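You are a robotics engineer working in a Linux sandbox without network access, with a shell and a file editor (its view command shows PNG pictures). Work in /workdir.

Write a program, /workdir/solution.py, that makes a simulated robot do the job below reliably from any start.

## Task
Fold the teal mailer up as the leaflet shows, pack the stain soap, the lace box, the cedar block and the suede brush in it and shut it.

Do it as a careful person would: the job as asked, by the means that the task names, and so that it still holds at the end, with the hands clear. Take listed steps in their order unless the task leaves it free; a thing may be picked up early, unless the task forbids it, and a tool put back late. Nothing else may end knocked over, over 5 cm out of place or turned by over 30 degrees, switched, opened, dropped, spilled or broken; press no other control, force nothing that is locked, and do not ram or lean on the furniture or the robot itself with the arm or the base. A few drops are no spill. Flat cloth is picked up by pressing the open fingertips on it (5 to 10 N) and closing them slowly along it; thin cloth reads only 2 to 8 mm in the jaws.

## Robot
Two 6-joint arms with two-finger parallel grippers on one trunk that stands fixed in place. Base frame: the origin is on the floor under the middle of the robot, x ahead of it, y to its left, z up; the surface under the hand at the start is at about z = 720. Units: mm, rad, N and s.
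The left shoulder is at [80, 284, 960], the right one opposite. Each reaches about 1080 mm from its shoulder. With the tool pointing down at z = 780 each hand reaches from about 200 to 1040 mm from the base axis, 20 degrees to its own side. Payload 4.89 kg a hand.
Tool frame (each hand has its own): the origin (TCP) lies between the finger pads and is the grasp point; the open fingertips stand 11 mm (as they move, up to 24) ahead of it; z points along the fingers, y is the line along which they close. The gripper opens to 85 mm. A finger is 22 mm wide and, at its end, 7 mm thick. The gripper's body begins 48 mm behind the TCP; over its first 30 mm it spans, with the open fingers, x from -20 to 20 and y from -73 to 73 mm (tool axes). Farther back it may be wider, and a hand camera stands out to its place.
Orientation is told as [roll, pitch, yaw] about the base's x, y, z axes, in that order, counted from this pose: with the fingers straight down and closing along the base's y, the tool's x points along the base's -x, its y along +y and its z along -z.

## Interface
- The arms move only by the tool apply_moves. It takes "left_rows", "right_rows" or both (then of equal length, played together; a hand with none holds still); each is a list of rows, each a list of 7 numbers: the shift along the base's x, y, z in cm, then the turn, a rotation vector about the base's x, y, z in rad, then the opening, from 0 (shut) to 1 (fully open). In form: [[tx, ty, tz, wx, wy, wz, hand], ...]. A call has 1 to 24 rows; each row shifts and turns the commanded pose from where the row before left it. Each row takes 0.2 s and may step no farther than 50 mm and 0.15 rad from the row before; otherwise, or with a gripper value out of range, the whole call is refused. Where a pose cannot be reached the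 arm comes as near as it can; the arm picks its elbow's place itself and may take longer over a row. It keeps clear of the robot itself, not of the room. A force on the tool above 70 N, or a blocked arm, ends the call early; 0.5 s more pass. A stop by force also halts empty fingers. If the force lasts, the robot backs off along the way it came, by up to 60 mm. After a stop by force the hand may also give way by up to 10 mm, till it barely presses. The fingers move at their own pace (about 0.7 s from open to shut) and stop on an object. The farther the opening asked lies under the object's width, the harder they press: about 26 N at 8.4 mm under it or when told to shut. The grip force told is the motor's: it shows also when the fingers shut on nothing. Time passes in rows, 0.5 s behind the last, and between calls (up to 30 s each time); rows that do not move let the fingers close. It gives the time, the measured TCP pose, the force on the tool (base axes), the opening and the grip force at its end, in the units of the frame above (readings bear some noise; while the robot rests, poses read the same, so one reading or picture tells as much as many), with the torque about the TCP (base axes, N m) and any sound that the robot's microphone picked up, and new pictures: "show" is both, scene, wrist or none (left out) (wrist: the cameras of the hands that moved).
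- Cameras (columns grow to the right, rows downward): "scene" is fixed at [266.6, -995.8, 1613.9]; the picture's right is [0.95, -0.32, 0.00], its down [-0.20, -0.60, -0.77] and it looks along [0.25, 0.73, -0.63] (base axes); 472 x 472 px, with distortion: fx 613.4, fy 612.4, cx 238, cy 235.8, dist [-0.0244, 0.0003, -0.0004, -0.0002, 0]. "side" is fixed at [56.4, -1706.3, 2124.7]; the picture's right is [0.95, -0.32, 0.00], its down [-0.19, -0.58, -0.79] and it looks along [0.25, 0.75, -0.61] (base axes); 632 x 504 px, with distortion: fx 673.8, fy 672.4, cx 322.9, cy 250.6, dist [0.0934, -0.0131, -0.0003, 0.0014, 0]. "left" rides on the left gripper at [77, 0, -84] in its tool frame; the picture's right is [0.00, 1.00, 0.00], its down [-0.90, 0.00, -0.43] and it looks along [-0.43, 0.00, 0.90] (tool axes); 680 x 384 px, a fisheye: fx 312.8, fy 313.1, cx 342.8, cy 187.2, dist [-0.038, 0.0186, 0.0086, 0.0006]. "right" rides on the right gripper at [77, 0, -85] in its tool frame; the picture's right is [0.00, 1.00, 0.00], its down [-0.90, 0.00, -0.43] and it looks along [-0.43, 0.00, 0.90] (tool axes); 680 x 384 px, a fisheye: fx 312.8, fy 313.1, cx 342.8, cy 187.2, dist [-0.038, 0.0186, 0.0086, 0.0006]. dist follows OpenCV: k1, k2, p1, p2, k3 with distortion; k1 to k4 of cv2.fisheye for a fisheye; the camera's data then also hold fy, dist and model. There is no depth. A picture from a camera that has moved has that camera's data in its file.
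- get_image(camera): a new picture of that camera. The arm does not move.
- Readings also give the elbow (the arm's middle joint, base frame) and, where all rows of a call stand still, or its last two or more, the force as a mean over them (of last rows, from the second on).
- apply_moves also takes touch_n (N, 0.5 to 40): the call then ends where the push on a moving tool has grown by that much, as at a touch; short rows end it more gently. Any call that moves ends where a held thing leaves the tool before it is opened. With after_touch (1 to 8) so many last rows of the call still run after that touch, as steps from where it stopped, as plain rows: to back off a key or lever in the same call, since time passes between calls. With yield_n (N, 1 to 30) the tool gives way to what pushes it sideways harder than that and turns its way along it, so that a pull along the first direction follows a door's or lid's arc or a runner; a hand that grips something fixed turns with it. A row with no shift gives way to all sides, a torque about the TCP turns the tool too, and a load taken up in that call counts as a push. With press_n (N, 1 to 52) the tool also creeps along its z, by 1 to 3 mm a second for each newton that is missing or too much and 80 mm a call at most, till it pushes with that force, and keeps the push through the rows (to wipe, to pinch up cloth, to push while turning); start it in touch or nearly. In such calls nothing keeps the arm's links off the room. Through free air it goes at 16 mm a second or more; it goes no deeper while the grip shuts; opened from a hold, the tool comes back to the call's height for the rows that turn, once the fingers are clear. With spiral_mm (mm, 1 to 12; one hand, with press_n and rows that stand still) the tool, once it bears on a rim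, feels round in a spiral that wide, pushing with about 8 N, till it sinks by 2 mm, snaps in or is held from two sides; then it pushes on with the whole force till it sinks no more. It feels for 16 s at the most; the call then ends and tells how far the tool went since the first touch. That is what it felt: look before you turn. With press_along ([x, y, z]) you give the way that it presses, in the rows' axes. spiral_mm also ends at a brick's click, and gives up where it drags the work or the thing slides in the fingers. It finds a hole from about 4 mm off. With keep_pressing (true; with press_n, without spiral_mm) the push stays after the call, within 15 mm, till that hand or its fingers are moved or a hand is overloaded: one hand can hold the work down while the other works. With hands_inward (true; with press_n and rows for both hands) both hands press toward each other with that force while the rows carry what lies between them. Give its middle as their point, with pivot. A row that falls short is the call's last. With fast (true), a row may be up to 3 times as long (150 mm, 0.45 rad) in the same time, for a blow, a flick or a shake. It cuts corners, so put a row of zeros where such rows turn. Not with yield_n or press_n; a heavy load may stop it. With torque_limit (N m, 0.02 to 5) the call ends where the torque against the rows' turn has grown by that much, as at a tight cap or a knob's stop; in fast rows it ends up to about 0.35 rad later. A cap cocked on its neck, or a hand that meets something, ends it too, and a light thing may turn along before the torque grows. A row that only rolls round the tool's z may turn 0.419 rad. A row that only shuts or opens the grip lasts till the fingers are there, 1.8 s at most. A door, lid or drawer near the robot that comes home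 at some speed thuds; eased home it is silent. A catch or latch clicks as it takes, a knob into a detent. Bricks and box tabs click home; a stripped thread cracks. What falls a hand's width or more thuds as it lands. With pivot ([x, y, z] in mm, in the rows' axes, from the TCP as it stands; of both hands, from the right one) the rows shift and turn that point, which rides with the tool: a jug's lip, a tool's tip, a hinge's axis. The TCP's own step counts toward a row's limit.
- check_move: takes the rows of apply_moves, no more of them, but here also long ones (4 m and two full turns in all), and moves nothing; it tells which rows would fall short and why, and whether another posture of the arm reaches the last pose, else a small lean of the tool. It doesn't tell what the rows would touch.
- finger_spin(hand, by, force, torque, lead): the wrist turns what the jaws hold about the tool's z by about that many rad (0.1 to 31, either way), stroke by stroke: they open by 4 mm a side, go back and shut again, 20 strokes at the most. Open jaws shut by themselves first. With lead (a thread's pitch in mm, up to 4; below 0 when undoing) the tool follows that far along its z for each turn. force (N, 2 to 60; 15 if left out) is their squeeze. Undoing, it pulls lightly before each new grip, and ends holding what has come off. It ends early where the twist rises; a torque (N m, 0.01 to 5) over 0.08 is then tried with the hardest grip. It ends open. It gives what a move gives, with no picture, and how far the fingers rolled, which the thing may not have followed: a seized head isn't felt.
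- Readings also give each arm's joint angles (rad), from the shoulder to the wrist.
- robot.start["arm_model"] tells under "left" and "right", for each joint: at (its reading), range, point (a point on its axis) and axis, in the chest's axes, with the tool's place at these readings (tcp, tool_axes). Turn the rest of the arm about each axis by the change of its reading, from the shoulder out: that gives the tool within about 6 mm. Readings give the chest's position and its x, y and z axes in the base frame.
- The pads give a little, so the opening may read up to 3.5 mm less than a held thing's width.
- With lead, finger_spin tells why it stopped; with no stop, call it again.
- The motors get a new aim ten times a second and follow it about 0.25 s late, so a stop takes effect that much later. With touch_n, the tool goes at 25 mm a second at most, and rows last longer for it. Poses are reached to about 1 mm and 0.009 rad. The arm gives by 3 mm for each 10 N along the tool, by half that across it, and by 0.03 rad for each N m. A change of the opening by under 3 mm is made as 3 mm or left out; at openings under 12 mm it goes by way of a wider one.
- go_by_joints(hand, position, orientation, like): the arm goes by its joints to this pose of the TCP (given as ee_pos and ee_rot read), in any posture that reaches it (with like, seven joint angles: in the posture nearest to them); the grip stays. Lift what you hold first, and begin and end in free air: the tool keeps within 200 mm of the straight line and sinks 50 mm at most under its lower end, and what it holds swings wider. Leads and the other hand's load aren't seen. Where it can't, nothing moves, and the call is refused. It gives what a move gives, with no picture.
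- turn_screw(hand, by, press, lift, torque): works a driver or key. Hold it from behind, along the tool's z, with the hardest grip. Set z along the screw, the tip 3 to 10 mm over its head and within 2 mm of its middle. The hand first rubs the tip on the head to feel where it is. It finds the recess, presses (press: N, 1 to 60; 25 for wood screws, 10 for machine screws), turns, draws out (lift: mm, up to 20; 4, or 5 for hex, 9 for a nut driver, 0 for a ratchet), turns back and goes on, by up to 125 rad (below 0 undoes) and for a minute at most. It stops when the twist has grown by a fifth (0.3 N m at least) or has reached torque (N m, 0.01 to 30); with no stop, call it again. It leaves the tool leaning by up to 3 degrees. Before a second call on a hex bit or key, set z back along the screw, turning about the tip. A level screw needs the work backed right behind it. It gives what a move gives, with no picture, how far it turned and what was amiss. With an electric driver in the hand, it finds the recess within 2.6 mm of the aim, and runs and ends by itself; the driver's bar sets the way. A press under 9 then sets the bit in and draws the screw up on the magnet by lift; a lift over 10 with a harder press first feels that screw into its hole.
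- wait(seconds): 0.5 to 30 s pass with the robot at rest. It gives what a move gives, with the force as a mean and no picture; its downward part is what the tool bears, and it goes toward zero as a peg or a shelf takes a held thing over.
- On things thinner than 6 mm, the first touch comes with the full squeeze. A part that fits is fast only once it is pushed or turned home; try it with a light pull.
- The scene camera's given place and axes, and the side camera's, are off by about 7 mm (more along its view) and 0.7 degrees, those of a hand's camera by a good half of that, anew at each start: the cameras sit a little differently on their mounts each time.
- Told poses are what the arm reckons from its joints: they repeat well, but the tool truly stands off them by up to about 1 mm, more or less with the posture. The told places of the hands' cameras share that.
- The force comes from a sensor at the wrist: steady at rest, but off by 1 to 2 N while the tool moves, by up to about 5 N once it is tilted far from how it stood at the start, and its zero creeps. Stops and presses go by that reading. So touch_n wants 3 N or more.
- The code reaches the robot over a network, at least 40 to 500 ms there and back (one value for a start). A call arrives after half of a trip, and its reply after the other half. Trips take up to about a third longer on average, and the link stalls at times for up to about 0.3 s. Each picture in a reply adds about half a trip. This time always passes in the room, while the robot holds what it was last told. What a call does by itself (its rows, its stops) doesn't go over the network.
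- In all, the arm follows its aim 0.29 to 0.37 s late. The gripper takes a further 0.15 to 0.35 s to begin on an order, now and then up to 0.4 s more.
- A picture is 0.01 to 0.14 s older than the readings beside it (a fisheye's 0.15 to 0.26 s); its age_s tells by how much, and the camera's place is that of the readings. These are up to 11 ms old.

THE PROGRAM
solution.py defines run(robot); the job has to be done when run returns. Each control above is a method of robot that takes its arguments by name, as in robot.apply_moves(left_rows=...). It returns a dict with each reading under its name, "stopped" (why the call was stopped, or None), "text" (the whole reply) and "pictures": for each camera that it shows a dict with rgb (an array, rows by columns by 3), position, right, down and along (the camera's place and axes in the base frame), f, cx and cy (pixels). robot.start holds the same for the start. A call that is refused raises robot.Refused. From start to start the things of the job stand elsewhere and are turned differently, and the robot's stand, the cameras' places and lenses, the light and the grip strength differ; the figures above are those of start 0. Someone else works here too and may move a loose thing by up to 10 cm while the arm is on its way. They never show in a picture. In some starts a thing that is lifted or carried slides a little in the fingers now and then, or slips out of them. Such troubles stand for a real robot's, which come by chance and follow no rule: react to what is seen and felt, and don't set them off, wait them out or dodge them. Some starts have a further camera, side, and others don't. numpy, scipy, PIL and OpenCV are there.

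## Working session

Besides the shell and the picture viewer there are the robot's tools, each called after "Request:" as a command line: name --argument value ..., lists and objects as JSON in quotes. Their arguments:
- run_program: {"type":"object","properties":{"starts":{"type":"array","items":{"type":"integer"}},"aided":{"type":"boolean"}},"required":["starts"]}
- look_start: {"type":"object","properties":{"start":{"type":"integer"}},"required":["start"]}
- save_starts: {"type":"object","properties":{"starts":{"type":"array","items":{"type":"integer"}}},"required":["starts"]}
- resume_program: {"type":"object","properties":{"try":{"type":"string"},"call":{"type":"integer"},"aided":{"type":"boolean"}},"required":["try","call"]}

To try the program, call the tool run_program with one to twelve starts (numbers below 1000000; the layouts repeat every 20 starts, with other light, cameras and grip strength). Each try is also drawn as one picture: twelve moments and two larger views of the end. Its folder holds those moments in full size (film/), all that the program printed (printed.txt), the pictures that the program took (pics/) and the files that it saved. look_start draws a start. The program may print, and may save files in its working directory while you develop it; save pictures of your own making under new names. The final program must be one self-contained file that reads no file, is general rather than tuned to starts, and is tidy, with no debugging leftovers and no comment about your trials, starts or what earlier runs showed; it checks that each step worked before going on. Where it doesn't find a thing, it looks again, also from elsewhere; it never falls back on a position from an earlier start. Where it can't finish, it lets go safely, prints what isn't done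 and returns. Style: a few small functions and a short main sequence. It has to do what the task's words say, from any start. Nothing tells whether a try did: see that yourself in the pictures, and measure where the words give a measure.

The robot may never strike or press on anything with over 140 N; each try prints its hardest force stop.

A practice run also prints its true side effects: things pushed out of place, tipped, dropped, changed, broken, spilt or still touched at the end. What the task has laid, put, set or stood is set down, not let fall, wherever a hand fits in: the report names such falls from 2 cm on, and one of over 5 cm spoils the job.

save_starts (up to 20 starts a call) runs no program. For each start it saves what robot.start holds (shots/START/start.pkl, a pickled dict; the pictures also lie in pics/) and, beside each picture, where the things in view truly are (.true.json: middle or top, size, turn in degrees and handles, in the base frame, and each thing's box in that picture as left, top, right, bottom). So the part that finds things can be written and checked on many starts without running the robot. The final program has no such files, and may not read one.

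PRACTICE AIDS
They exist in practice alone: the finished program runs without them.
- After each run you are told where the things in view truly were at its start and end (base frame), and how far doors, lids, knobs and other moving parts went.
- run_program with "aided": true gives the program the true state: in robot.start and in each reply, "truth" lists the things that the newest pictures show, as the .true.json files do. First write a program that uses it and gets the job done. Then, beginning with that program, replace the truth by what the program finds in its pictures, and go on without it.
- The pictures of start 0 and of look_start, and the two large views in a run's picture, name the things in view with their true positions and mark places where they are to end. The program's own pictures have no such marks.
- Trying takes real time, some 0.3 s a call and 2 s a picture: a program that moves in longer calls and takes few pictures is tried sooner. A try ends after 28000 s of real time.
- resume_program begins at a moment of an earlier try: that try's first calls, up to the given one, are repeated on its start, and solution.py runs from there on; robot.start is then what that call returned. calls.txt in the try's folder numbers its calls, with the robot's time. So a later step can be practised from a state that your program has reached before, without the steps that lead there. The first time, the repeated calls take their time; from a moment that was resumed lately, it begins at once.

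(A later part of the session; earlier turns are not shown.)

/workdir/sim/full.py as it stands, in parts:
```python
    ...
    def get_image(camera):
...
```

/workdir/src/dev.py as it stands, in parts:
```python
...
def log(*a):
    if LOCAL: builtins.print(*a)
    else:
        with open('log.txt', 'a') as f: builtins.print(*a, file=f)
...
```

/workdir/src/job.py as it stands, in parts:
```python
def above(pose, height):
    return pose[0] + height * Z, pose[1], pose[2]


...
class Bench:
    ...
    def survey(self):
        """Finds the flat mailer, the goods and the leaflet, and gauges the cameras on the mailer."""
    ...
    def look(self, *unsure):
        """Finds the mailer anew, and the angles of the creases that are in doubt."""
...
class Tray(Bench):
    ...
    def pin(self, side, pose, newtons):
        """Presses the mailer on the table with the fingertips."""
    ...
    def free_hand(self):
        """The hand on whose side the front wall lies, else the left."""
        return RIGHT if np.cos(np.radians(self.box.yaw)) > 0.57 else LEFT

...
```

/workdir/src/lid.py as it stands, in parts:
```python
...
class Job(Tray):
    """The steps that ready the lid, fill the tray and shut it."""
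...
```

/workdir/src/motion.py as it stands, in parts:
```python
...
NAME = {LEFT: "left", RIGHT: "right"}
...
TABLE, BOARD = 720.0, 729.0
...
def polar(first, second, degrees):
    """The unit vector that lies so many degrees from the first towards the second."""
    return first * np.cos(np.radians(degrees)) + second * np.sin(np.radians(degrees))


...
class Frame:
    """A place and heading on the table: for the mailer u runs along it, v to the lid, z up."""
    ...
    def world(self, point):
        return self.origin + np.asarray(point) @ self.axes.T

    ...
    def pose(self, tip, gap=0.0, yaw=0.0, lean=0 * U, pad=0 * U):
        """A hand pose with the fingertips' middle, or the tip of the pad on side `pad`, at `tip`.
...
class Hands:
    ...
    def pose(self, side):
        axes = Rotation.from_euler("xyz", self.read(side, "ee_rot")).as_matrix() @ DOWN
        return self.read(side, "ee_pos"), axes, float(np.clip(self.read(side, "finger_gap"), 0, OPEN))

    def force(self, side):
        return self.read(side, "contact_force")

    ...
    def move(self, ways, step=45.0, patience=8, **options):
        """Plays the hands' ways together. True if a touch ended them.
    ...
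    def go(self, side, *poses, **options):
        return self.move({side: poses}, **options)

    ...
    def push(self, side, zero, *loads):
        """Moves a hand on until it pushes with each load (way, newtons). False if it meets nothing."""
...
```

Request:
run_program --starts '[16,7,2,6,11,36]' --aided true

```text
start 16: the program ran to its end; ended at 67 s after 38 calls; force stops 0; side effects: none; picture: runs/040_start16/film.png
truly, at the start (base frame, mm): teal mailer middle [565.0, 46.0, 721.0], turned -81.0 degrees; stain soap middle [596.0, 380.0, 738.0], turned -105.0 degrees; teal mailer inside top [569.0, 46.0, 723.0], turned -81.0 degrees; lace box middle [669.0, 364.0, 737.0], turned -111.0 degrees; cedar block middle [737.0, 334.0, 737.0], turned -105.0 degrees; suede brush middle [810.0, 318.0, 737.0], turned -111.0 degrees; teal mailer right back ear middle [672.0, -62.0, 721.0], turned to 0.0 degrees (shut 90.0, open 0.0); teal mailer right outer wall middle [585.0, -80.0, 721.0], turned to 0.0 degrees (shut 90.0, open 0.0); teal mailer right wall top middle [590.0, -112.0, 721.0], turned to 0.0 degrees (shut 90.0, open 0.0); teal mailer right inner wall middle [595.0, -144.0, 721.0], turned to 0.0 degrees (shut 90.0, open 0.0); teal mailer right lid wing middle [761.0, -34.0, 721.0], turned to 0.0 degrees (shut 90.0, open 0.0); teal mailer right front ear middle [496.0, -89.0, 721.0], turned to -0.0 degrees (shut 90.0, open 0.0); teal mailer back wall middle [655.0, 59.0, 721.0], turned to -0.0 degrees (shut 90.0, open 0.0); goods board middle [703.0, 349.0, 724.0], turned -108.0 degrees; teal mailer lid middle [743.0, 73.0, 721.0], turned to 0.0 degrees (shut 90.0, open 0.0); teal mailer front wall middle [476.0, 32.0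, 721.0], turned to 0.0 degrees (shut 90.0, open 0.0)
truly, at the end (base frame, mm): teal mailer middle [576.0, 47.0, 721.0], turned -82.0 degrees; stain soap middle [596.0, 380.0, 738.0], turned -105.0 degrees; teal mailer inside top [580.0, 47.0, 723.0], turned -82.0 degrees; lace box middle [669.0, 364.0, 737.0], turned -111.0 degrees; cedar block middle [737.0, 334.0, 737.0], turned -105.0 degrees; suede brush middle [810.0, 318.0, 737.0], turned -111.0 degrees; teal mailer right front ear middle [504.0, -86.0, 725.0], turned to 0.0 degrees (shut 90.0, open 0.0); teal mailer left inner wall middle [551.0, 237.0, 722.0], turned to 0.0 degrees (shut 90.0, open 0.0); teal mailer left wall top middle [555.0, 205.0, 722.0], turned to 0.0 degrees (shut 90.0, open 0.0); teal mailer left front ear middle [471.0, 156.0, 725.0], turned to 0.0 degrees (shut 90.0, open 0.0); teal mailer left outer wall middle [559.0, 173.0, 722.0], turned to 0.2 degrees (shut 90.0, open 0.0); teal mailer right wall top middle [597.0, -112.0, 722.0], turned to -0.0 degrees (shut 90.0, open 0.0); teal mailer right outer wall middle [593.0, -80.0, 722.0], turned to 0.1 degrees (shut 90.0, open 0.0); teal mailer right inner wall middle [601.0, -143.0, 722.0], turned to -0.0 degrees (shut 90.0, open 0.0); teal mailer front wall middle [487.0, 35.0, 725.0], turned to 7.4 degrees (shut 90.0, open 0.0); teal mailer left back ear middle [648.0, 180.0, 722.0], turned to 0.1 degrees (shut 90.0, open 0.0)
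truly, parts that move: teal mailer right back ear turns from 90 (shut) to 0 (open) degrees: 0 at the start, 0 to 0.1 on the way, 0.1 at the end; teal mailer right outer wall turns from 90 (shut) to 0 (open) degrees: 0 at the start, 0 to 0.1 on the way, 0.1 at the end; teal mailer right wall top turns from 90 (shut) to 0 (open) degrees: 0 at the start, 0 to 0 on the way, -0 at the end; teal mailer right inner wall turns from 90 (shut) to 0 (open) degrees: 0 at the start, 0 to 0 on the way, -0 at the end; teal mailer right lid wing turns from 90 (shut) to 0 (open) degrees: 0 at the start, 0 to 0 on the way, 0 at the end; teal mailer right front ear turns from 90 (shut) to 0 (open) degrees: -0 at the start, -0 to -0 on the way, 0 at the end; teal mailer back wall turns from 90 (shut) to 0 (open) degrees: -0 at the start, -0 to -0 on the way, -0 at the end; teal mailer lid turns from 90 (shut) to 0 (open) degrees: 0 at the start, 0 to 0 on the way, -0 at the end

start 7: the program ran to its end; ended at 60 s after 40 calls; force stops 1, the hardest at 70 N; side effects: none; picture: runs/040_start7/film.png
truly, at the start (base frame, mm): teal mailer middle [464.0, 8.0, 721.0], turned -87.0 degrees; stain soap middle [722.0, 366.0, 738.0], turned 76.0 degrees; teal mailer inside top [468.0, 9.0, 723.0], turned -87.0 degrees; lace box middle [649.0, 380.0, 737.0], turned 70.0 degrees; cedar block middle [580.0, 409.0, 737.0], turned 76.0 degrees; suede brush middle [507.0, 423.0, 737.0], turned 70.0 degrees; teal mailer back wall middle [555.0, 13.0, 721.0], turned to -0.0 degrees (shut 90.0, open 0.0); teal mailer lid middle [643.0, 18.0, 721.0], turned to -0.0 degrees (shut 90.0, open 0.0); teal mailer right back ear middle [560.0, -109.0, 721.0], turned to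 0.0 degrees (shut 90.0, open 0.0); teal mailer right lid wing middle [651.0, -90.0, 721.0], turned to 0.0 degrees (shut 90.0, open 0.0); goods board middle [614.0, 395.0, 724.0], turned 73.0 degrees; teal mailer left back ear middle [546.0, 135.0, 721.0], turned to 0.0 degrees (shut 90.0, open 0.0); teal mailer right outer wall middle [471.0, -119.0, 721.0], turned to 0.0 degrees (shut 90.0, open 0.0); teal mailer left lid wing middle [638.0, 127.0, 721.0], turned to 0.0 degrees (shut 90.0, open 0.0); teal mailer tuck flap middle [728.0, 23.0, 721.0], turned to -0.0 degrees (shut 90.0, open 0.0); teal mailer left outer wall middle [457.0, 136.0, 721.0], turned to 0.0 degrees (shut 90.0, open 0.0)
truly, at the end (base frame, mm): teal mailer middle [472.0, 6.0, 722.0], turned -87.0 degrees; stain soap middle [722.0, 366.0, 738.0], turned 76.0 degrees; teal mailer inside top [476.0, 6.0, 723.0], turned -87.0 degrees; lace box middle [649.0, 380.0, 737.0], turned 70.0 degrees; cedar block middle [580.0, 409.0, 737.0], turned 76.0 degrees; suede brush middle [507.0, 423.0, 737.0], turned 70.0 degrees; teal mailer right front ear middle [389.0, -120.0, 722.0], turned to 0.0 degrees (shut 90.0, open 0.0); teal mailer left inner wall middle [464.0, 198.0, 722.0], turned to 0.0 degrees (shut 90.0, open 0.0); teal mailer left front ear middle [378.0, 124.0, 722.0], turned to 0.0 degrees (shut 90.0, open 0.0); teal mailer left wall top middle [465.0, 166.0, 722.0], turned to 0.0 degrees (shut 90.0, open 0.0); teal mailer right wall top middle [479.0, -153.0, 722.0], turned to -0.0 degrees (shut 90.0, open 0.0); teal mailer left outer wall middle [467.0, 134.0, 722.0], turned to 0.1 degrees (shut 90.0, open 0.0); teal mailer right inner wall middle [481.0, -185.0, 722.0], turned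 to -0.0 degrees (shut 90.0, open 0.0); teal mailer right outer wall middle [478.0, -121.0, 722.0], turned to 0.0 degrees (shut 90.0, open 0.0); teal mailer front wall middle [382.0, 2.0, 722.0], turned to 1.3 degrees (shut 90.0, open 0.0); teal mailer left back ear middle [556.0, 132.0, 722.0], turned to 0.1 degrees (shut 90.0, open 0.0)
truly, parts that move: teal mailer back wall turns from 90 (shut) to 0 (open) degrees: -0 at the start, -0 to -0 on the way, -0 at the end; teal mailer lid turns from 90 (shut) to 0 (open) degrees: -0 at the start, -0 to -0 on the way, -0 at the end; teal mailer right back ear turns from 90 (shut) to 0 (open) degrees: 0 at the start, 0 to 0.1 on the way, 0.1 at the end; teal mailer right lid wing turns from 90 (shut) to 0 (open) degrees: 0 at the start, 0 to 0 on the way, 0 at the end; teal mailer left back ear turns from 90 (shut) to 0 (open) degrees: 0 at the start, 0 to 0.1 on the way, 0.1 at the end; teal mailer right outer wall turns from 90 (shut) to 0 (open) degrees: 0 at the start, 0 to 0.1 on the way, 0 at the end; teal mailer left lid wing turns from 90 (shut) to 0 (open) degrees: 0 at the start, 0 to 0 on the way, 0 at the end; teal mailer tuck flap turns from 90 (shut) to 0 (open) degrees: -0 at the start, -0 to -0 on the way, -0 at the end

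start 2: the program ran to its end; ended at 49 s after 30 calls; force stops 0; side effects: none; picture: runs/040_start2/film.png
truly, at the start (base frame, mm): teal mailer middle [335.0, -191.0, 721.0], turned -124.0 degrees; stain soap middle [435.0, 159.0, 738.0], turned 39.0 degrees; teal mailer inside top [338.0, -193.0, 723.0], turned -124.0 degrees; lace box middle [385.0, 214.0, 737.0], turned 33.0 degrees; cedar block middle [347.0, 279.0, 737.0], turned 39.0 degrees; suede brush middle [298.0, 334.0, 737.0], turned 33.0 degrees; leaflet middle [758.0, -92.0, 853.0], turned -103.0 degrees; teal mailer left lid wing middle [546.0, -202.0, 721.0], turned to 0.0 degrees (shut 90.0, open 0.0); teal mailer left back ear middle [477.0, -139.0, 721.0], turned to 0.0 degrees (shut 90.0, open 0.0); teal mailer tuck flap middle [555.0, -338.0, 721.0], turned to -0.0 degrees (shut 90.0, open 0.0); teal mailer lid middle [484.0, -291.0, 721.0], turned to 0.0 degrees (shut 90.0, open 0.0); teal mailer left inner wall middle [442.0, -32.0, 721.0], turned to 0.0 degrees (shut 90.0, open 0.0); teal mailer left wall top middle [424.0, -58.0, 721.0], turned to 0.0 degrees (shut 90.0, open 0.0); teal mailer left outer wall middle [406.0, -85.0, 721.0], turned to 0.0 degrees (shut 90.0, open 0.0); teal mailer back wall middle [410.0, -242.0, 721.0], turned to -0.0 degrees (shut 90.0, open 0.0); teal mailer right lid wing middle [425.0, -382.0, 721.0], turned to 0.0 degrees (shut 90.0, open 0.0)
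truly, at the end (base frame, mm): teal mailer middle [339.0, -195.0, 721.0], turned -124.0 degrees; stain soap middle [435.0, 159.0, 738.0], turned 39.0 degrees; teal mailer inside top [342.0, -197.0, 723.0], turned -124.0 degrees; lace box middle [385.0, 214.0, 737.0], turned 33.0 degrees; cedar block middle [347.0, 279.0, 737.0], turned 39.0 degrees; suede brush middle [298.0, 334.0, 737.0], turned 33.0 degrees; teal mailer left front ear middle [334.0, -44.0, 722.0], turned to 0.0 degrees (shut 90.0, open 0.0); teal mailer right back ear middle [344.0, -346.0, 722.0], turned to 0.0 degrees (shut 90.0, open 0.0); teal mailer left outer wall middle [411.0, -90.0, 722.0], turned to 0.1 degrees (shut 90.0, open 0.0); teal mailer left wall top middle [429.0, -63.0, 722.0], turned to -0.0 degrees (shut 90.0, open 0.0); teal mailer front wall middle [264.0, -144.0, 722.0], turned to 0.0 degrees (shut 90.0, open 0.0); teal mailer right lid wing middle [427.0, -387.0, 722.0], turned to 0.0 degrees (shut 90.0, open 0.0); teal mailer right inner wall middle [231.0, -354.0, 722.0], turned to 0.0 degrees (shut 90.0, open 0.0); teal mailer right wall top middle [249.0, -327.0, 722.0], turned to -0.0 degrees (shut 90.0, open 0.0); teal mailer left inner wall middle [447.0, -37.0, 722.0], turned to -0.0 degrees (shut 90.0, open 0.0); teal mailer right outer wall middle [267.0, -301.0, 722.0], turned to 0.1 degrees (shut 90.0, open 0.0)
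truly, parts that move: teal mailer left lid wing turns from 90 (shut) to 0 (open) degrees: 0 at the start, 0 to 0 on the way, 0 at the end; teal mailer left back ear turns from 90 (shut) to 0 (open) degrees: 0 at the start, 0 to 0.1 on the way, 0.1 at the end; teal mailer tuck flap turns from 90 (shut) to 0 (open) degrees: -0 at the start, -0 to -0 on the way, -0 at the end; teal mailer lid turns from 90 (shut) to 0 (open) degrees: 0 at the start, 0 to 0 on the way, -0 at the end; teal mailer left inner wall turns from 90 (shut) to 0 (open) degrees: 0 at the start, 0 to 0 on the way, -0 at the end; teal mailer left wall top turns from 90 (shut) to 0 (open) degrees: 0 at the start, 0 to 0 on the way, -0 at the end; teal mailer left outer wall turns from 90 (shut) to 0 (open) degrees: 0 at the start, 0 to 0.1 on the way, 0.1 at the end; teal mailer back wall turns from 90 (shut) to 0 (open) degrees: -0 at the start, -0 to -0 on the way, 0 at the end

start 6: the program ran to its end; ended at 58 s after 41 calls; force stops 0; side effects: none; picture: runs/040_start6/film.png
truly, at the start (base frame, mm): teal mailer middle [641.0, -176.0, 721.0], turned -93.0 degrees; stain soap middle [678.0, 164.0, 738.0], turned 19.0 degrees; teal mailer inside top [645.0, -176.0, 723.0], turned -93.0 degrees; lace box middle [649.0, 233.0, 737.0], turned 13.0 degrees; cedar block middle [636.0, 306.0, 737.0], turned 19.0 degrees; suede brush middle [608.0, 375.0, 737.0], turned 13.0 degrees; teal mailer front wall middle [551.0, -172.0, 721.0], turned to 0.0 degrees (shut 90.0, open 0.0); goods board middle [643.0, 269.0, 724.0], turned 16.0 degrees; teal mailer left front ear middle [557.0, -50.0, 721.0], turned to -0.0 degrees (shut 90.0, open 0.0); teal mailer left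 outer wall middle [647.0, -48.0, 721.0], turned to 0.0 degrees (shut 90.0, open 0.0); teal mailer right front ear middle [546.0, -294.0, 721.0], turned to -0.0 degrees (shut 90.0, open 0.0); teal mailer left wall top middle [648.0, -16.0, 721.0], turned to 0.0 degrees (shut 90.0, open 0.0); teal mailer right outer wall middle [635.0, -303.0, 721.0], turned to 0.0 degrees (shut 90.0, open 0.0); teal mailer left inner wall middle [650.0, 16.0, 721.0], turned to 0.0 degrees (shut 90.0, open 0.0); teal mailer back wall middle [731.0, -180.0, 721.0], turned to -0.0 degrees (shut 90.0, open 0.0); teal mailer left back ear middle [736.0, -58.0, 721.0], turned to 0.0 degrees (shut 90.0, open 0.0)
truly, at the end (base frame, mm): teal mailer middle [653.0, -180.0, 722.0], turned -94.0 degrees; stain soap middle [678.0, 164.0, 738.0], turned 19.0 degrees; teal mailer inside top [657.0, -180.0, 723.0], turned -94.0 degrees; lace box middle [649.0, 233.0, 737.0], turned 13.0 degrees; cedar block middle [636.0, 306.0, 737.0], turned 19.0 degrees; suede brush middle [608.0, 375.0, 737.0], turned 13.0 degrees; teal mailer left front ear middle [572.0, -52.0, 723.0], turned to 0.0 degrees (shut 90.0, open 0.0); teal mailer right front ear middle [557.0, -296.0, 723.0], turned to 0.0 degrees (shut 90.0, open 0.0); teal mailer right inner wall middle [641.0, -371.0, 722.0], turned to -0.0 degrees (shut 90.0, open 0.0); teal mailer right wall top middle [643.0, -340.0, 722.0], turned to -0.0 degrees (shut 90.0, open 0.0); teal mailer right outer wall middle [645.0, -307.0, 722.0], turned to 0.2 degrees (shut 90.0, open 0.0); teal mailer left wall top middle [663.0, -20.0, 722.0], turned to 0.0 degrees (shut 90.0, open 0.0); teal mailer left inner wall middle [665.0, 11.0, 722.0], turned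 to 0.0 degrees (shut 90.0, open 0.0); teal mailer left outer wall middle [661.0, -53.0, 722.0], turned to 0.1 degrees (shut 90.0, open 0.0); teal mailer right back ear middle [735.0, -308.0, 722.0], turned to 0.1 degrees (shut 90.0, open 0.0); teal mailer front wall middle [563.0, -174.0, 723.0], turned to 3.2 degrees (shut 90.0, open 0.0)
truly, parts that move: teal mailer front wall turns from 90 (shut) to 0 (open) degrees: 0 at the start, 0 to 3.2 on the way, 3.2 at the end; teal mailer left front ear turns from 90 (shut) to 0 (open) degrees: -0 at the start, -0 to -0 on the way, 0 at the end; teal mailer left outer wall turns from 90 (shut) to 0 (open) degrees: 0 at the start, 0 to 0.2 on the way, 0.1 at the end; teal mailer right front ear turns from 90 (shut) to 0 (open) degrees: -0 at the start, -0 to -0 on the way, 0 at the end; teal mailer left wall top turns from 90 (shut) to 0 (open) degrees: 0 at the start, 0 to 0 on the way, 0 at the end; teal mailer right outer wall turns from 90 (shut) to 0 (open) degrees: 0 at the start, 0 to 0.3 on the way, 0.2 at the end; teal mailer left inner wall turns from 90 (shut) to 0 (open) degrees: 0 at the start, 0 to 0 on the way, 0 at the end; teal mailer back wall turns from 90 (shut) to 0 (open) degrees: -0 at the start, -0 to 0.1 on the way, 0 at the end

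start 11: the program ran to its end; ended at 46 s after 35 calls; force stops 0; side effects: none; picture: runs/040_start11/film.png
truly, at the start (base frame, mm): teal mailer middle [416.0, -31.0, 721.0], turned -115.0 degrees; stain soap middle [594.0, 328.0, 738.0], turned 77.0 degrees; teal mailer inside top [420.0, -33.0, 723.0], turned -115.0 degrees; lace box middle [521.0, 341.0, 737.0], turned 71.0 degrees; cedar block middle [452.0, 369.0, 737.0], turned 77.0 degrees; suede brush middle [379.0, 382.0, 737.0], turned 71.0 degrees; goods board middle [487.0, 355.0, 724.0], turned 74.0 degrees; teal mailer back wall middle [498.0, -69.0, 721.0], turned to -0.0 degrees (shut 90.0, open 0.0); teal mailer lid middle [579.0, -107.0, 721.0], turned to 0.0 degrees (shut 90.0, open 0.0); teal mailer left lid wing middle [626.0, -9.0, 721.0], turned to 0.0 degrees (shut 90.0, open 0.0); teal mailer left back ear middle [549.0, 42.0, 721.0], turned to 0.0 degrees (shut 90.0, open 0.0); leaflet middle [800.0, -12.0, 853.0], turned -85.0 degrees; teal mailer tuck flap middle [656.0, -143.0, 721.0], turned to -0.0 degrees (shut 90.0, open 0.0); teal mailer left outer wall middle [471.0, 85.0, 721.0], turned to 0.0 degrees (shut 90.0, open 0.0); teal mailer left wall top middle [484.0, 114.0, 721.0], turned to 0.0 degrees (shut 90.0, open 0.0); teal mailer right lid wing middle [534.0, -206.0, 721.0], turned to 0.0 degrees (shut 90.0, open 0.0)
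truly, at the end (base frame, mm): teal mailer middle [424.0, -36.0, 722.0], turned -116.0 degrees; stain soap middle [594.0, 328.0, 738.0], turned 77.0 degrees; teal mailer inside top [427.0, -38.0, 723.0], turned -116.0 degrees; lace box middle [521.0, 341.0, 737.0], turned 71.0 degrees; cedar block middle [452.0, 369.0, 737.0], turned 77.0 degrees; suede brush middle [379.0, 382.0, 737.0], turned 71.0 degrees; teal mailer left front ear middle [397.0, 112.0, 729.0], turned to 0.0 degrees (shut 90.0, open 0.0); teal mailer right inner wall middle [341.0, -209.0, 722.0], turned to -0.0 degrees (shut 90.0, open 0.0); teal mailer right wall top middle [354.0, -180.0, 722.0], turned to -0.0 degrees (shut 90.0, open 0.0); teal mailer front wall middle [343.0, 3.0, 729.0], turned to 14.7 degrees (shut 90.0, open 0.0); teal mailer right outer wall middle [368.0, -151.0, 722.0], turned to 0.1 degrees (shut 90.0, open 0.0); teal mailer right back ear middle [451.0, -185.0, 722.0], turned to 0.1 degrees (shut 90.0, open 0.0); teal mailer right front ear middle [291.0, -108.0, 729.0], turned to 0.0 degrees (shut 90.0, open 0.0); teal mailer left outer wall middle [479.0, 79.0, 722.0], turned to 0.1 degrees (shut 90.0, open 0.0); teal mailer left wall top middle [493.0, 108.0, 722.0], turned to 0.0 degrees (shut 90.0, open 0.0); teal mailer left inner wall middle [507.0, 137.0, 722.0], turned to 0.0 degrees (shut 90.0, open 0.0)
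truly, parts that move: teal mailer back wall turns from 90 (shut) to 0 (open) degrees: -0 at the start, -0 to -0 on the way, 0 at the end; teal mailer lid turns from 90 (shut) to 0 (open) degrees: 0 at the start, 0 to 0 on the way, -0 at the end; teal mailer left lid wing turns from 90 (shut) to 0 (open) degrees: 0 at the start, 0 to 0 on the way, 0 at the end; teal mailer left back ear turns from 90 (shut) to 0 (open) degrees: 0 at the start, 0 to 0.1 on the way, 0.1 at the end; teal mailer tuck flap turns from 90 (shut) to 0 (open) degrees: -0 at the start, -0 to -0 on the way, -0 at the end; teal mailer left outer wall turns from 90 (shut) to 0 (open) degrees: 0 at the start, 0 to 0.1 on the way, 0.1 at the end; teal mailer left wall top turns from 90 (shut) to 0 (open) degrees: 0 at the start, 0 to 0 on the way, 0 at the end; teal mailer right lid wing turns from 90 (shut) to 0 (open) degrees: 0 at the start, 0 to 0 on the way, 0 at the end

start 36: the program ran to its end; ended at 68 s after 40 calls; force stops 1, the hardest at 70 N; side effects: none; picture: runs/040_start36/film.png
truly, at the start (base frame, mm): teal mailer middle [565.0, 46.0, 721.0], turned -81.0 degrees; stain soap middle [596.0, 380.0, 738.0], turned -105.0 degrees; teal mailer inside top [569.0, 46.0, 723.0], turned -81.0 degrees; lace box middle [669.0, 364.0, 737.0], turned -111.0 degrees; cedar block middle [737.0, 334.0, 737.0], turned -105.0 degrees; suede brush middle [810.0, 318.0, 737.0], turned -111.0 degrees; teal mailer right outer wall middle [585.0, -80.0, 721.0], turned to 0.0 degrees (shut 90.0, open 0.0); teal mailer left inner wall middle [536.0, 235.0, 721.0], turned to 0.0 degrees (shut 90.0, open 0.0); teal mailer right wall top middle [590.0, -112.0,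 721.0], turned to 0.0 degrees (shut 90.0, open 0.0); teal mailer right front ear middle [496.0, -89.0, 721.0], turned to -0.0 degrees (shut 90.0, open 0.0); teal mailer right inner wall middle [595.0, -144.0, 721.0], turned to 0.0 degrees (shut 90.0, open 0.0); goods board middle [703.0, 349.0, 724.0], turned -108.0 degrees; teal mailer right back ear middle [672.0, -62.0, 721.0], turned to 0.0 degrees (shut 90.0, open 0.0); teal mailer front wall middle [476.0, 32.0, 721.0], turned to 0.0 degrees (shut 90.0, open 0.0); teal mailer left wall top middle [541.0, 203.0, 721.0], turned to 0.0 degrees (shut 90.0, open 0.0); teal mailer back wall middle [655.0, 59.0, 721.0], turned to -0.0 degrees (shut 90.0, open 0.0)
truly, at the end (base frame, mm): teal mailer middle [576.0, 44.0, 722.0], turned -82.0 degrees; stain soap middle [596.0, 380.0, 738.0], turned -105.0 degrees; teal mailer inside top [580.0, 45.0, 723.0], turned -82.0 degrees; lace box middle [669.0, 364.0, 737.0], turned -111.0 degrees; cedar block middle [737.0, 334.0, 737.0], turned -105.0 degrees; suede brush middle [810.0, 318.0, 737.0], turned -111.0 degrees; teal mailer right front ear middle [504.0, -89.0, 723.0], turned to 0.0 degrees (shut 90.0, open 0.0); teal mailer left inner wall middle [550.0, 234.0, 722.0], turned to -0.0 degrees (shut 90.0, open 0.0); teal mailer left wall top middle [555.0, 203.0, 722.0], turned to 0.0 degrees (shut 90.0, open 0.0); teal mailer left front ear middle [471.0, 153.0, 723.0], turned to 0.0 degrees (shut 90.0, open 0.0); teal mailer left outer wall middle [559.0, 171.0, 722.0], turned to 0.1 degrees (shut 90.0, open 0.0); teal mailer right wall top middle [598.0, -114.0, 722.0], turned to -0.0 degrees (shut 90.0, open 0.0); teal mailer right outer wall middle [593.0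, -82.0, 722.0], turned to 0.1 degrees (shut 90.0, open 0.0); teal mailer right inner wall middle [602.0, -146.0, 722.0], turned to 0.0 degrees (shut 90.0, open 0.0); teal mailer front wall middle [487.0, 32.0, 723.0], turned to 3.4 degrees (shut 90.0, open 0.0); teal mailer left back ear middle [648.0, 177.0, 722.0], turned to 0.1 degrees (shut 90.0, open 0.0)
truly, parts that move: teal mailer right outer wall turns from 90 (shut) to 0 (open) degrees: 0 at the start, 0 to 0.1 on the way, 0.1 at the end; teal mailer left inner wall turns from 90 (shut) to 0 (open) degrees: 0 at the start, 0 to 0 on the way, -0 at the end; teal mailer right wall top turns from 90 (shut) to 0 (open) degrees: 0 at the start, 0 to 0 on the way, -0 at the end; teal mailer right front ear turns from 90 (shut) to 0 (open) degrees: -0 at the start, -0 to -0 on the way, 0 at the end; teal mailer right inner wall turns from 90 (shut) to 0 (open) degrees: 0 at the start, 0 to 0 on the way, 0 at the end; teal mailer right back ear turns from 90 (shut) to 0 (open) degrees: 0 at the start, 0 to 0.1 on the way, 0.1 at the end; teal mailer front wall turns from 90 (shut) to 0 (open) degrees: 0 at the start, 0 to 3.4 on the way, 3.4 at the end; teal mailer left wall top turns from 90 (shut) to 0 (open) degrees: 0 at the start, 0 to 0 on the way, 0 at the end
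```

```bash
cd /workdir && W=150 G='pushed|peeled|STOP|look|survey' ./lg 040
```

```text
== 040_start11
survey#0 t=4 n=226 at [420 -29] -115 err [3.8 -2.6] 0.0 st[11 8] la[0 2] ce[0 1] su[-1 3]
 pushed low -0.6 t=37 |l [-21 -124 0] F[-3 -21 4] g0 |r [-9 42 6] F[5 4 40] g22 
 peeled t=41 |l [-21 -145 39] F[0 0 0] g0 |r [-9 35 6] F[6 6 40] g22 55:33
look#2 t=46 n=268 at [422 -36] -116 err [-0.5 1.5] -0.4 moved [2 0] FW=13/15
== 040_start16
survey#0 t=4 n=151 at [564 42] -81 err [-3.6 1.9] 0.4 st[1 0] la[0 -1] ce[-17 -18] su[-19 -14]
 pushed low -0.7 t=53 |l [-21 -119 0] F[-1 -21 1] g0 |r [-8 44 7] F[3 3 40] g22 
 peeled t=58 |l [-21 -149 39] F[0 0 0] g0 |r [-8 33 6] F[3 7 38] g23 55:1
look#2 t=66 n=270 at [575 48] 278 err [0.7 0.8] 0.4 moved [0 -3] FW=6/7
== 040_start2
survey#0 t=4 n=145 at [333 -190] -124 err [-0.5 2.4] -0.3 st[1 0] la[-5 -4] ce[4 -3] su[-5 -4]
 pushed low -0.5 t=37 |l [-21 -128 0] F[-1 -20 3] g0 |r [-10 40 7] F[2 -1 42] g21 
 peeled t=42 |l [-21 -140 39] F[0 0 1] g0 |r [-9 38 7] F[6 1 41] g21 55:0
look#2 t=48 n=267 at [338 -196] -124 err [-1.3 0.6] 0.3 moved [1 1] FW=0/0
== 040_start36
survey#0 t=4 n=214 at [562 41] -81 err [-4.9 3.8] 0.3 st[-2 -6] la[-5 -7] ce[-8 -7] su[-15 -12]
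 pushed low -0.4 t=49 |l [-22 -118 0] F[-4 -20 4] g0 |r [-8 43 7] F[6 -1 40] g21 
 STOP t=52 stopped in row 10 (right hand): the force on the tool passed its limit at 70 N (the readin
 peeled t=58 |l [-21 -149 38] F[0 0 0] g0 |r [-8 32 7] F[6 1 42] g22 55:-0
look#2 t=66 n=275 at [574 44] -82 err [0.3 2.4] 0.4 moved [3 -3] FW=4/3
== 040_start6
survey#0 t=3 n=210 at [640 -178] -93 err [-1.9 1.2] -0.1 st[-74 184] la[-7 -2] ce[-8 -2] su[1 -9]
 pushed low -1.0 t=43 |l [-21 -118 0] F[-3 -21 3] g0 |r [-8 44 6] F[3 2 40] g20 
 peeled t=51 |l [-21 -150 40] F[1 0 0] g0 |r [-7 33 6] F[6 4 42] g21 55:1
look#2 t=58 n=277 at [652 -181] -94 err [-1.2 1.2] -0.3 moved [4 -1] FW=3/3
== 040_start7
survey#0 t=4 n=172 at [466 11] -87 err [2.5 -1.9] -0.1 st[2 1] la[0 -1] ce[0 -1] su[-1 1]
 pushed low -0.6 t=44 |l [-22 -122 0] F[-2 -20 2] g0 |r [-9 43 7] F[3 1 42] g22 
 STOP t=46 stopped in row 3 (right hand): the force on the tool passed its limit at 70 N (the reading
 peeled t=52 |l [-21 -146 39] F[0 0 0] g0 |r [-9 35 7] F[3 4 46] g22 55:0
look#2 t=59 n=270 at [472 5] -88 err [-0.7 0.2] 0.6 moved [3 -1] FW=1/1
```

```bash
cd /workdir && cat > exp/p2.py <<'EOF'
def truth(self, side):
    T = {t['name']: t for c in (NAME[-side], NAME[side]) for t in self.hands.robot.get_image(camera=c).get('truth')}
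    return T
def trial(self, side, newtons, hold, gap, yaw, lean, top=20):
        hands, box = self.hands, self.box
        hinge, out, length = np.array([side * 21, -61.5, 1.5]), -V, 57.5
        grip = Frame(box.world(side * 10 * U + 38 * V), -90).pose(8 * Z, gap, -side * 90, -side * 27 * U)
        outward = box.axes @ out
        def finger(reach, height, angle=0):
            tip = hinge * [1, 1, 0] + height * Z + (8 if yaw else 12) * out + reach * polar(out, Z, angle)
            return box.pose(tip, 0, yaw, lean * out)
        def place(pose):
            return (pose[0] - finger(0, 0)[0]) @ np.c_[outward, Z]
        hands.move({side: [finger(length + 8, 60), finger(length + 8, 4)], -side: [above(grip, 60), above(grip, 6)]})
        zero, edge = hands.force(side), length
        on_table = hands.go(side, finger(length + 8, -4), step=1, touch_n=3)
        low = place(hands.aim[side])[1] - 0.7 if on_table else -3
        self.pin(-side, grip, hold)
        hands.go(side, finger(length + 8, low), finger(edge - 2, low), step=2.5)
        hands.push(side, zero, (-outward, newtons), *[(-Z, 2.5)] * on_table)
        r0, z0 = place(hands.pose(side))
        s = 'T%d H%d g%d y%d l%d: r%.1f z%.1f' % (newtons, hold, gap, yaw, lean, r0, z0)
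        reach, low = place(hands.aim[side])
        def rep():
            T = truth(self, side); r, z = place(hands.pose(side)); a = T['teal mailer front wall']['now'] if 'teal mailer front wall' in T else np.nan
            F = (hands.force(side) - zero) @ np.c_[outward, Z]
            return ' | a%.1f slip%.1f F%s' % (a, z - z0 - 57.5 * np.sin(np.radians(a)), F.round()), T
        for angles in (1, 2.5, 5), (8, 12), (16, top), (top,) * 8:
            hands.go(side, *[finger(reach - 0.5, low, a) for a in angles]); t, T = rep(); s += t
        log(s)
        hands.go(side, finger(reach - 0.5, low, 10), finger(reach, low + 1, 2), finger(length + 10, 2))
        hands.move({side: [finger(length + 10, 60)], -side: [above(grip, 10), above(grip, 60)]})
        m = truth(self, side)['teal mailer']; self.box = Frame([*m['centre'][:2], TABLE], m['yaw'])
def run(robot):
    job = Job(robot); job.survey(); side = job.free_hand()
    for v in (16, 45, 20, 0, -2), (11, 45, 20, 0, -2), (16, 45, 0, 0, -2), (11, 30, 0, 0, -2), (14, 45, 0, 0, -8), (14, 45, 0, 0, 0.5), (14, 45, 0, -90, -2), (8, 30, 0, 0, -2):
        try: trial(job, side, *v)
        except Failed as e: log('FAILED', v, e); job.look()
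EOF
./mk p2
```

```text
(no output)
```

Request:
run_program --starts '[16,2]' --aided true

```text
start 16: the program ran to its end; ended at 311 s after 243 calls; force stops 0; side effects: none; picture: runs/041_start16/film.png
truly, at the start (base frame, mm): teal mailer middle [565.0, 46.0, 721.0], turned -81.0 degrees; stain soap middle [596.0, 380.0, 738.0], turned -105.0 degrees; teal mailer inside top [569.0, 46.0, 723.0], turned -81.0 degrees; lace box middle [669.0, 364.0, 737.0], turned -111.0 degrees; cedar block middle [737.0, 334.0, 737.0], turned -105.0 degrees; suede brush middle [810.0, 318.0, 737.0], turned -111.0 degrees; teal mailer right back ear middle [672.0, -62.0, 721.0], turned to 0.0 degrees (shut 90.0, open 0.0); teal mailer right outer wall middle [585.0, -80.0, 721.0], turned to 0.0 degrees (shut 90.0, open 0.0); teal mailer right wall top middle [590.0, -112.0, 721.0], turned to 0.0 degrees (shut 90.0, open 0.0); teal mailer right inner wall middle [595.0, -144.0, 721.0], turned to 0.0 degrees (shut 90.0, open 0.0); teal mailer right lid wing middle [761.0, -34.0, 721.0], turned to 0.0 degrees (shut 90.0, open 0.0); teal mailer right front ear middle [496.0, -89.0, 721.0], turned to -0.0 degrees (shut 90.0, open 0.0); teal mailer back wall middle [655.0, 59.0, 721.0], turned to -0.0 degrees (shut 90.0, open 0.0); goods board middle [703.0, 349.0, 724.0], turned -108.0 degrees; teal mailer lid middle [743.0, 73.0, 721.0], turned to 0.0 degrees (shut 90.0, open 0.0); teal mailer front wall middle [476.0, 32.0, 721.0], turned to 0.0 degrees (shut 90.0, open 0.0)
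truly, at the end (base frame, mm): teal mailer middle [578.0, 47.0, 721.0], turned -83.0 degrees; stain soap middle [596.0, 380.0, 738.0], turned -105.0 degrees; teal mailer inside top [582.0, 48.0, 723.0], turned -83.0 degrees; lace box middle [669.0, 364.0, 737.0], turned -111.0 degrees; cedar block middle [737.0, 334.0, 737.0], turned -105.0 degrees; suede brush middle [810.0, 318.0, 737.0], turned -111.0 degrees; teal mailer front wall middle [489.0, 36.0, 728.0], turned to 12.5 degrees (shut 90.0, open 0.0); teal mailer back wall middle [668.0, 58.0, 722.0], turned to 0.0 degrees (shut 90.0, open 0.0); teal mailer left front ear middle [475.0, 158.0, 727.0], turned to -0.0 degrees (shut 90.0, open 0.0); teal mailer right outer wall middle [593.0, -79.0, 722.0], turned to 0.0 degrees (shut 90.0, open 0.0); teal mailer right back ear middle [681.0, -63.0, 722.0], turned to 0.1 degrees (shut 90.0, open 0.0); teal mailer left outer wall middle [563.0, 174.0, 722.0], turned to 0.0 degrees (shut 90.0, open 0.0); teal mailer left back ear middle [652.0, 179.0, 722.0], turned to 0.1 degrees (shut 90.0, open 0.0); teal mailer lid middle [756.0, 69.0, 722.0], turned to -0.0 degrees (shut 90.0, open 0.0); teal mailer right front ear middle [505.0, -85.0, 727.0], turned to -0.0 degrees (shut 90.0, open 0.0); teal mailer right wall top middle [597.0, -111.0, 722.0], turned to -0.0 degrees (shut 90.0, open 0.0)
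truly, parts that move: teal mailer right back ear turns from 90 (shut) to 0 (open) degrees: 0 at the start, 0 to 0.1 on the way, 0.1 at the end; teal mailer right outer wall turns from 90 (shut) to 0 (open) degrees: 0 at the start, 0 to 0.1 on the way, 0 at the end; teal mailer right wall top turns from 90 (shut) to 0 (open) degrees: 0 at the start, 0 to 0 on the way, -0 at the end; teal mailer right inner wall turns from 90 (shut) to 0 (open) degrees: 0 at the start, 0 to 0 on the way, 0 at the end; teal mailer right lid wing turns from 90 (shut) to 0 (open) degrees: 0 at the start, 0 to 0 on the way, 0 at the end; teal mailer right front ear turns from 90 (shut) to 0 (open) degrees: -0 at the start, -0 to -0 on the way, -0 at the end; teal mailer back wall turns from 90 (shut) to 0 (open) degrees: -0 at the start, -0 to -0 on the way, 0 at the end; teal mailer lid turns from 90 (shut) to 0 (open) degrees: 0 at the start, 0 to 0 on the way, -0 at the end

start 2: the program ran to its end; ended at 269 s after 218 calls; force stops 0; side effects: none; picture: runs/041_start2/film.png
truly, at the start (base frame, mm): teal mailer middle [335.0, -191.0, 721.0], turned -124.0 degrees; stain soap middle [435.0, 159.0, 738.0], turned 39.0 degrees; teal mailer inside top [338.0, -193.0, 723.0], turned -124.0 degrees; lace box middle [385.0, 214.0, 737.0], turned 33.0 degrees; cedar block middle [347.0, 279.0, 737.0], turned 39.0 degrees; suede brush middle [298.0, 334.0, 737.0], turned 33.0 degrees; leaflet middle [758.0, -92.0, 853.0], turned -103.0 degrees; teal mailer left lid wing middle [546.0, -202.0, 721.0], turned to 0.0 degrees (shut 90.0, open 0.0); teal mailer left back ear middle [477.0, -139.0, 721.0], turned to 0.0 degrees (shut 90.0, open 0.0); teal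 mailer tuck flap middle [555.0, -338.0, 721.0], turned to -0.0 degrees (shut 90.0, open 0.0); teal mailer lid middle [484.0, -291.0, 721.0], turned to 0.0 degrees (shut 90.0, open 0.0); teal mailer left inner wall middle [442.0, -32.0, 721.0], turned to 0.0 degrees (shut 90.0, open 0.0); teal mailer left wall top middle [424.0, -58.0, 721.0], turned to 0.0 degrees (shut 90.0, open 0.0); teal mailer left outer wall middle [406.0, -85.0, 721.0], turned to 0.0 degrees (shut 90.0, open 0.0); teal mailer back wall middle [410.0, -242.0, 721.0], turned to -0.0 degrees (shut 90.0, open 0.0); teal mailer right lid wing middle [425.0, -382.0, 721.0], turned to 0.0 degrees (shut 90.0, open 0.0)
truly, at the end (base frame, mm): teal mailer middle [342.0, -195.0, 721.0], turned -125.0 degrees; stain soap middle [435.0, 159.0, 738.0], turned 39.0 degrees; teal mailer inside top [346.0, -197.0, 723.0], turned -125.0 degrees; lace box middle [385.0, 214.0, 737.0], turned 33.0 degrees; cedar block middle [347.0, 279.0, 737.0], turned 39.0 degrees; suede brush middle [298.0, 334.0, 737.0], turned 33.0 degrees; teal mailer front wall middle [269.0, -144.0, 729.0], turned to 15.5 degrees (shut 90.0, open 0.0); teal mailer back wall middle [417.0, -246.0, 721.0], turned to -0.0 degrees (shut 90.0, open 0.0); teal mailer left front ear middle [340.0, -44.0, 729.0], turned to -0.0 degrees (shut 90.0, open 0.0); teal mailer right back ear middle [346.0, -346.0, 722.0], turned to 0.0 degrees (shut 90.0, open 0.0); teal mailer left back ear middle [485.0, -145.0, 722.0], turned to 0.0 degrees (shut 90.0, open 0.0); teal mailer right outer wall middle [269.0, -299.0, 722.0], turned to 0.0 degrees (shut 90.0, open 0.0); teal mailer left outer wall middle [415.0, -90.0, 722.0], turned to 0.0 degrees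 (shut 90.0, open 0.0); teal mailer lid middle [490.0, -297.0, 721.0], turned to 0.0 degrees (shut 90.0, open 0.0); teal mailer right front ear middle [200.0, -245.0, 729.0], turned to -0.0 degrees (shut 90.0, open 0.0); teal mailer right wall top middle [251.0, -326.0, 722.0], turned to -0.0 degrees (shut 90.0, open 0.0)
truly, parts that move: teal mailer left lid wing turns from 90 (shut) to 0 (open) degrees: 0 at the start, 0 to 0 on the way, 0 at the end; teal mailer left back ear turns from 90 (shut) to 0 (open) degrees: 0 at the start, 0 to 0 on the way, 0 at the end; teal mailer tuck flap turns from 90 (shut) to 0 (open) degrees: -0 at the start, -0 to -0 on the way, -0 at the end; teal mailer lid turns from 90 (shut) to 0 (open) degrees: 0 at the start, 0 to 0 on the way, 0 at the end; teal mailer left inner wall turns from 90 (shut) to 0 (open) degrees: 0 at the start, 0 to 0 on the way, 0 at the end; teal mailer left wall top turns from 90 (shut) to 0 (open) degrees: 0 at the start, 0 to 0 on the way, -0 at the end; teal mailer left outer wall turns from 90 (shut) to 0 (open) degrees: 0 at the start, 0 to 0 on the way, 0 at the end; teal mailer back wall turns from 90 (shut) to 0 (open) degrees: -0 at the start, -0 to -0 on the way, -0 at the end
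```

```bash
cd /workdir && W=220 ./lg | grep -v -E 'survey|gauged'
```

```text
== 041_start16
T16 H45 g20 y0 l-2: r54.8 z0.3 | a3.8 slip-0.0 F[14 -1] | a9.7 slip0.0 F[13 -1] | a15.5 slip-0.1 F[13 -2] | a15.7 slip0.0 F[13 -1]
T11 H45 g20 y0 l-2: r55.7 z0.2 | a6.8 slip-4.3 F[10 -2] | a13.2 slip-4.0 F[9 -2] | a19.7 slip-4.3 F[9 -3] | a19.9 slip-4.3 F[10 -2]
T16 H45 g0 y0 l-2: r53.2 z0.3 | a10.9 slip-7.9 F[14 0] | a17.2 slip-7.9 F[13 0] | a23.3 slip-7.7 F[11 -1] | a23.4 slip-7.7 F[11 -1]
T11 H30 g0 y0 l-2: r53.9 z0.3 | a13.3 slip-10.1 F[5 -1] | a18.9 slip-9.3 F[5 -2] | a23.1 slip-7.0 F[5 -2] | a23.1 slip-7.0 F[5 -2]
T14 H45 g0 y0 l-8: r55.1 z1.3 | a13.5 slip-9.9 F[11 1] | a19.5 slip-10.0 F[9 -1] | a26.1 slip-9.9 F[8 -2] | a26.2 slip-9.8 F[7 -2]
T14 H45 g0 y0 l0: r54.2 z-0.0 | a14.8 slip-12.0 F[8 0] | a20.9 slip-11.8 F[6 -1] | a26.6 slip-11.0 F[5 -2] | a26.6 slip-10.9 F[5 -2]
T14 H45 g0 y-90 l-2: r59.5 z0.2 | a16.2 slip-12.4 F[10 1] | a23.5 slip-12.2 F[6 -0] | a29.1 slip-11.1 F[4 -2] | a29.2 slip-11.1 F[4 -2]
T8 H30 g0 y0 l-2: r55.0 z0.4 | a17.4 slip-14.0 F[4 -0] | a21.7 slip-11.9 F[3 -1] | a24.8 slip-7.6 F[5 -1] | a24.8 slip-7.5 F[4 -1]
== 041_start2
T16 H45 g20 y0 l-2: r55.6 z0.3 | a3.4 slip0.1 F[14 -1] | a9.2 slip0.2 F[12 -2] | a15.9 slip0.1 F[13 -3] | a15.9 slip0.1 F[13 -2]
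T11 H45 g20 y0 l-2: r56.4 z0.4 | a8.0 slip-4.5 F[9 -2] | a14.1 slip-4.4 F[7 -3] | a21.0 slip-4.5 F[8 -3] | a21.2 slip-4.4 F[8 -2]
T16 H45 g0 y0 l-2: r54.2 z0.2 | a12.1 slip-8.4 F[14 1] | a18.1 slip-8.6 F[11 -1] | a25.0 slip-8.4 F[13 -1] | a25.2 slip-8.4 F[12 -0]
T11 H30 g0 y0 l-2: r55.7 z0.4 | a14.5 slip-11.5 F[10 0] | a20.6 slip-11.3 F[6 -2] | a27.0 slip-10.9 F[6 -3] | a27.1 slip-10.7 F[6 -2]
T14 H45 g0 y0 l-8: r56.9 z1.5 | a17.4 slip-12.8 F[9 0] | a23.1 slip-12.6 F[7 -1] | a28.2 slip-10.7 F[5 -2] | a28.2 slip-10.4 F[5 -2]
T14 H45 g0 y0 l0: r54.6 z-0.2 | a16.8 slip-13.0 F[15 2] | a23.7 slip-12.9 F[9 -0] | a30.5 slip-13.0 F[8 -1] | a30.5 slip-13.0 F[7 -1]
T14 H45 g0 y-90 l-2: r60.9 z0.1 | a18.8 slip-14.4 F[12 1] | a26.1 slip-14.5 F[6 -1] | a32.1 slip-12.9 F[5 -3] | a32.2 slip-12.8 F[5 -2]
T8 H30 g0 y0 l-2: r55.7 z0.3 | a19.7 slip-15.7 F[5 -0] | a25.8 slip-15.1 F[3 -2] | a29.2 slip-11.3 F[3 -2] | a29.2 slip-11.2 F[3 -2]
```

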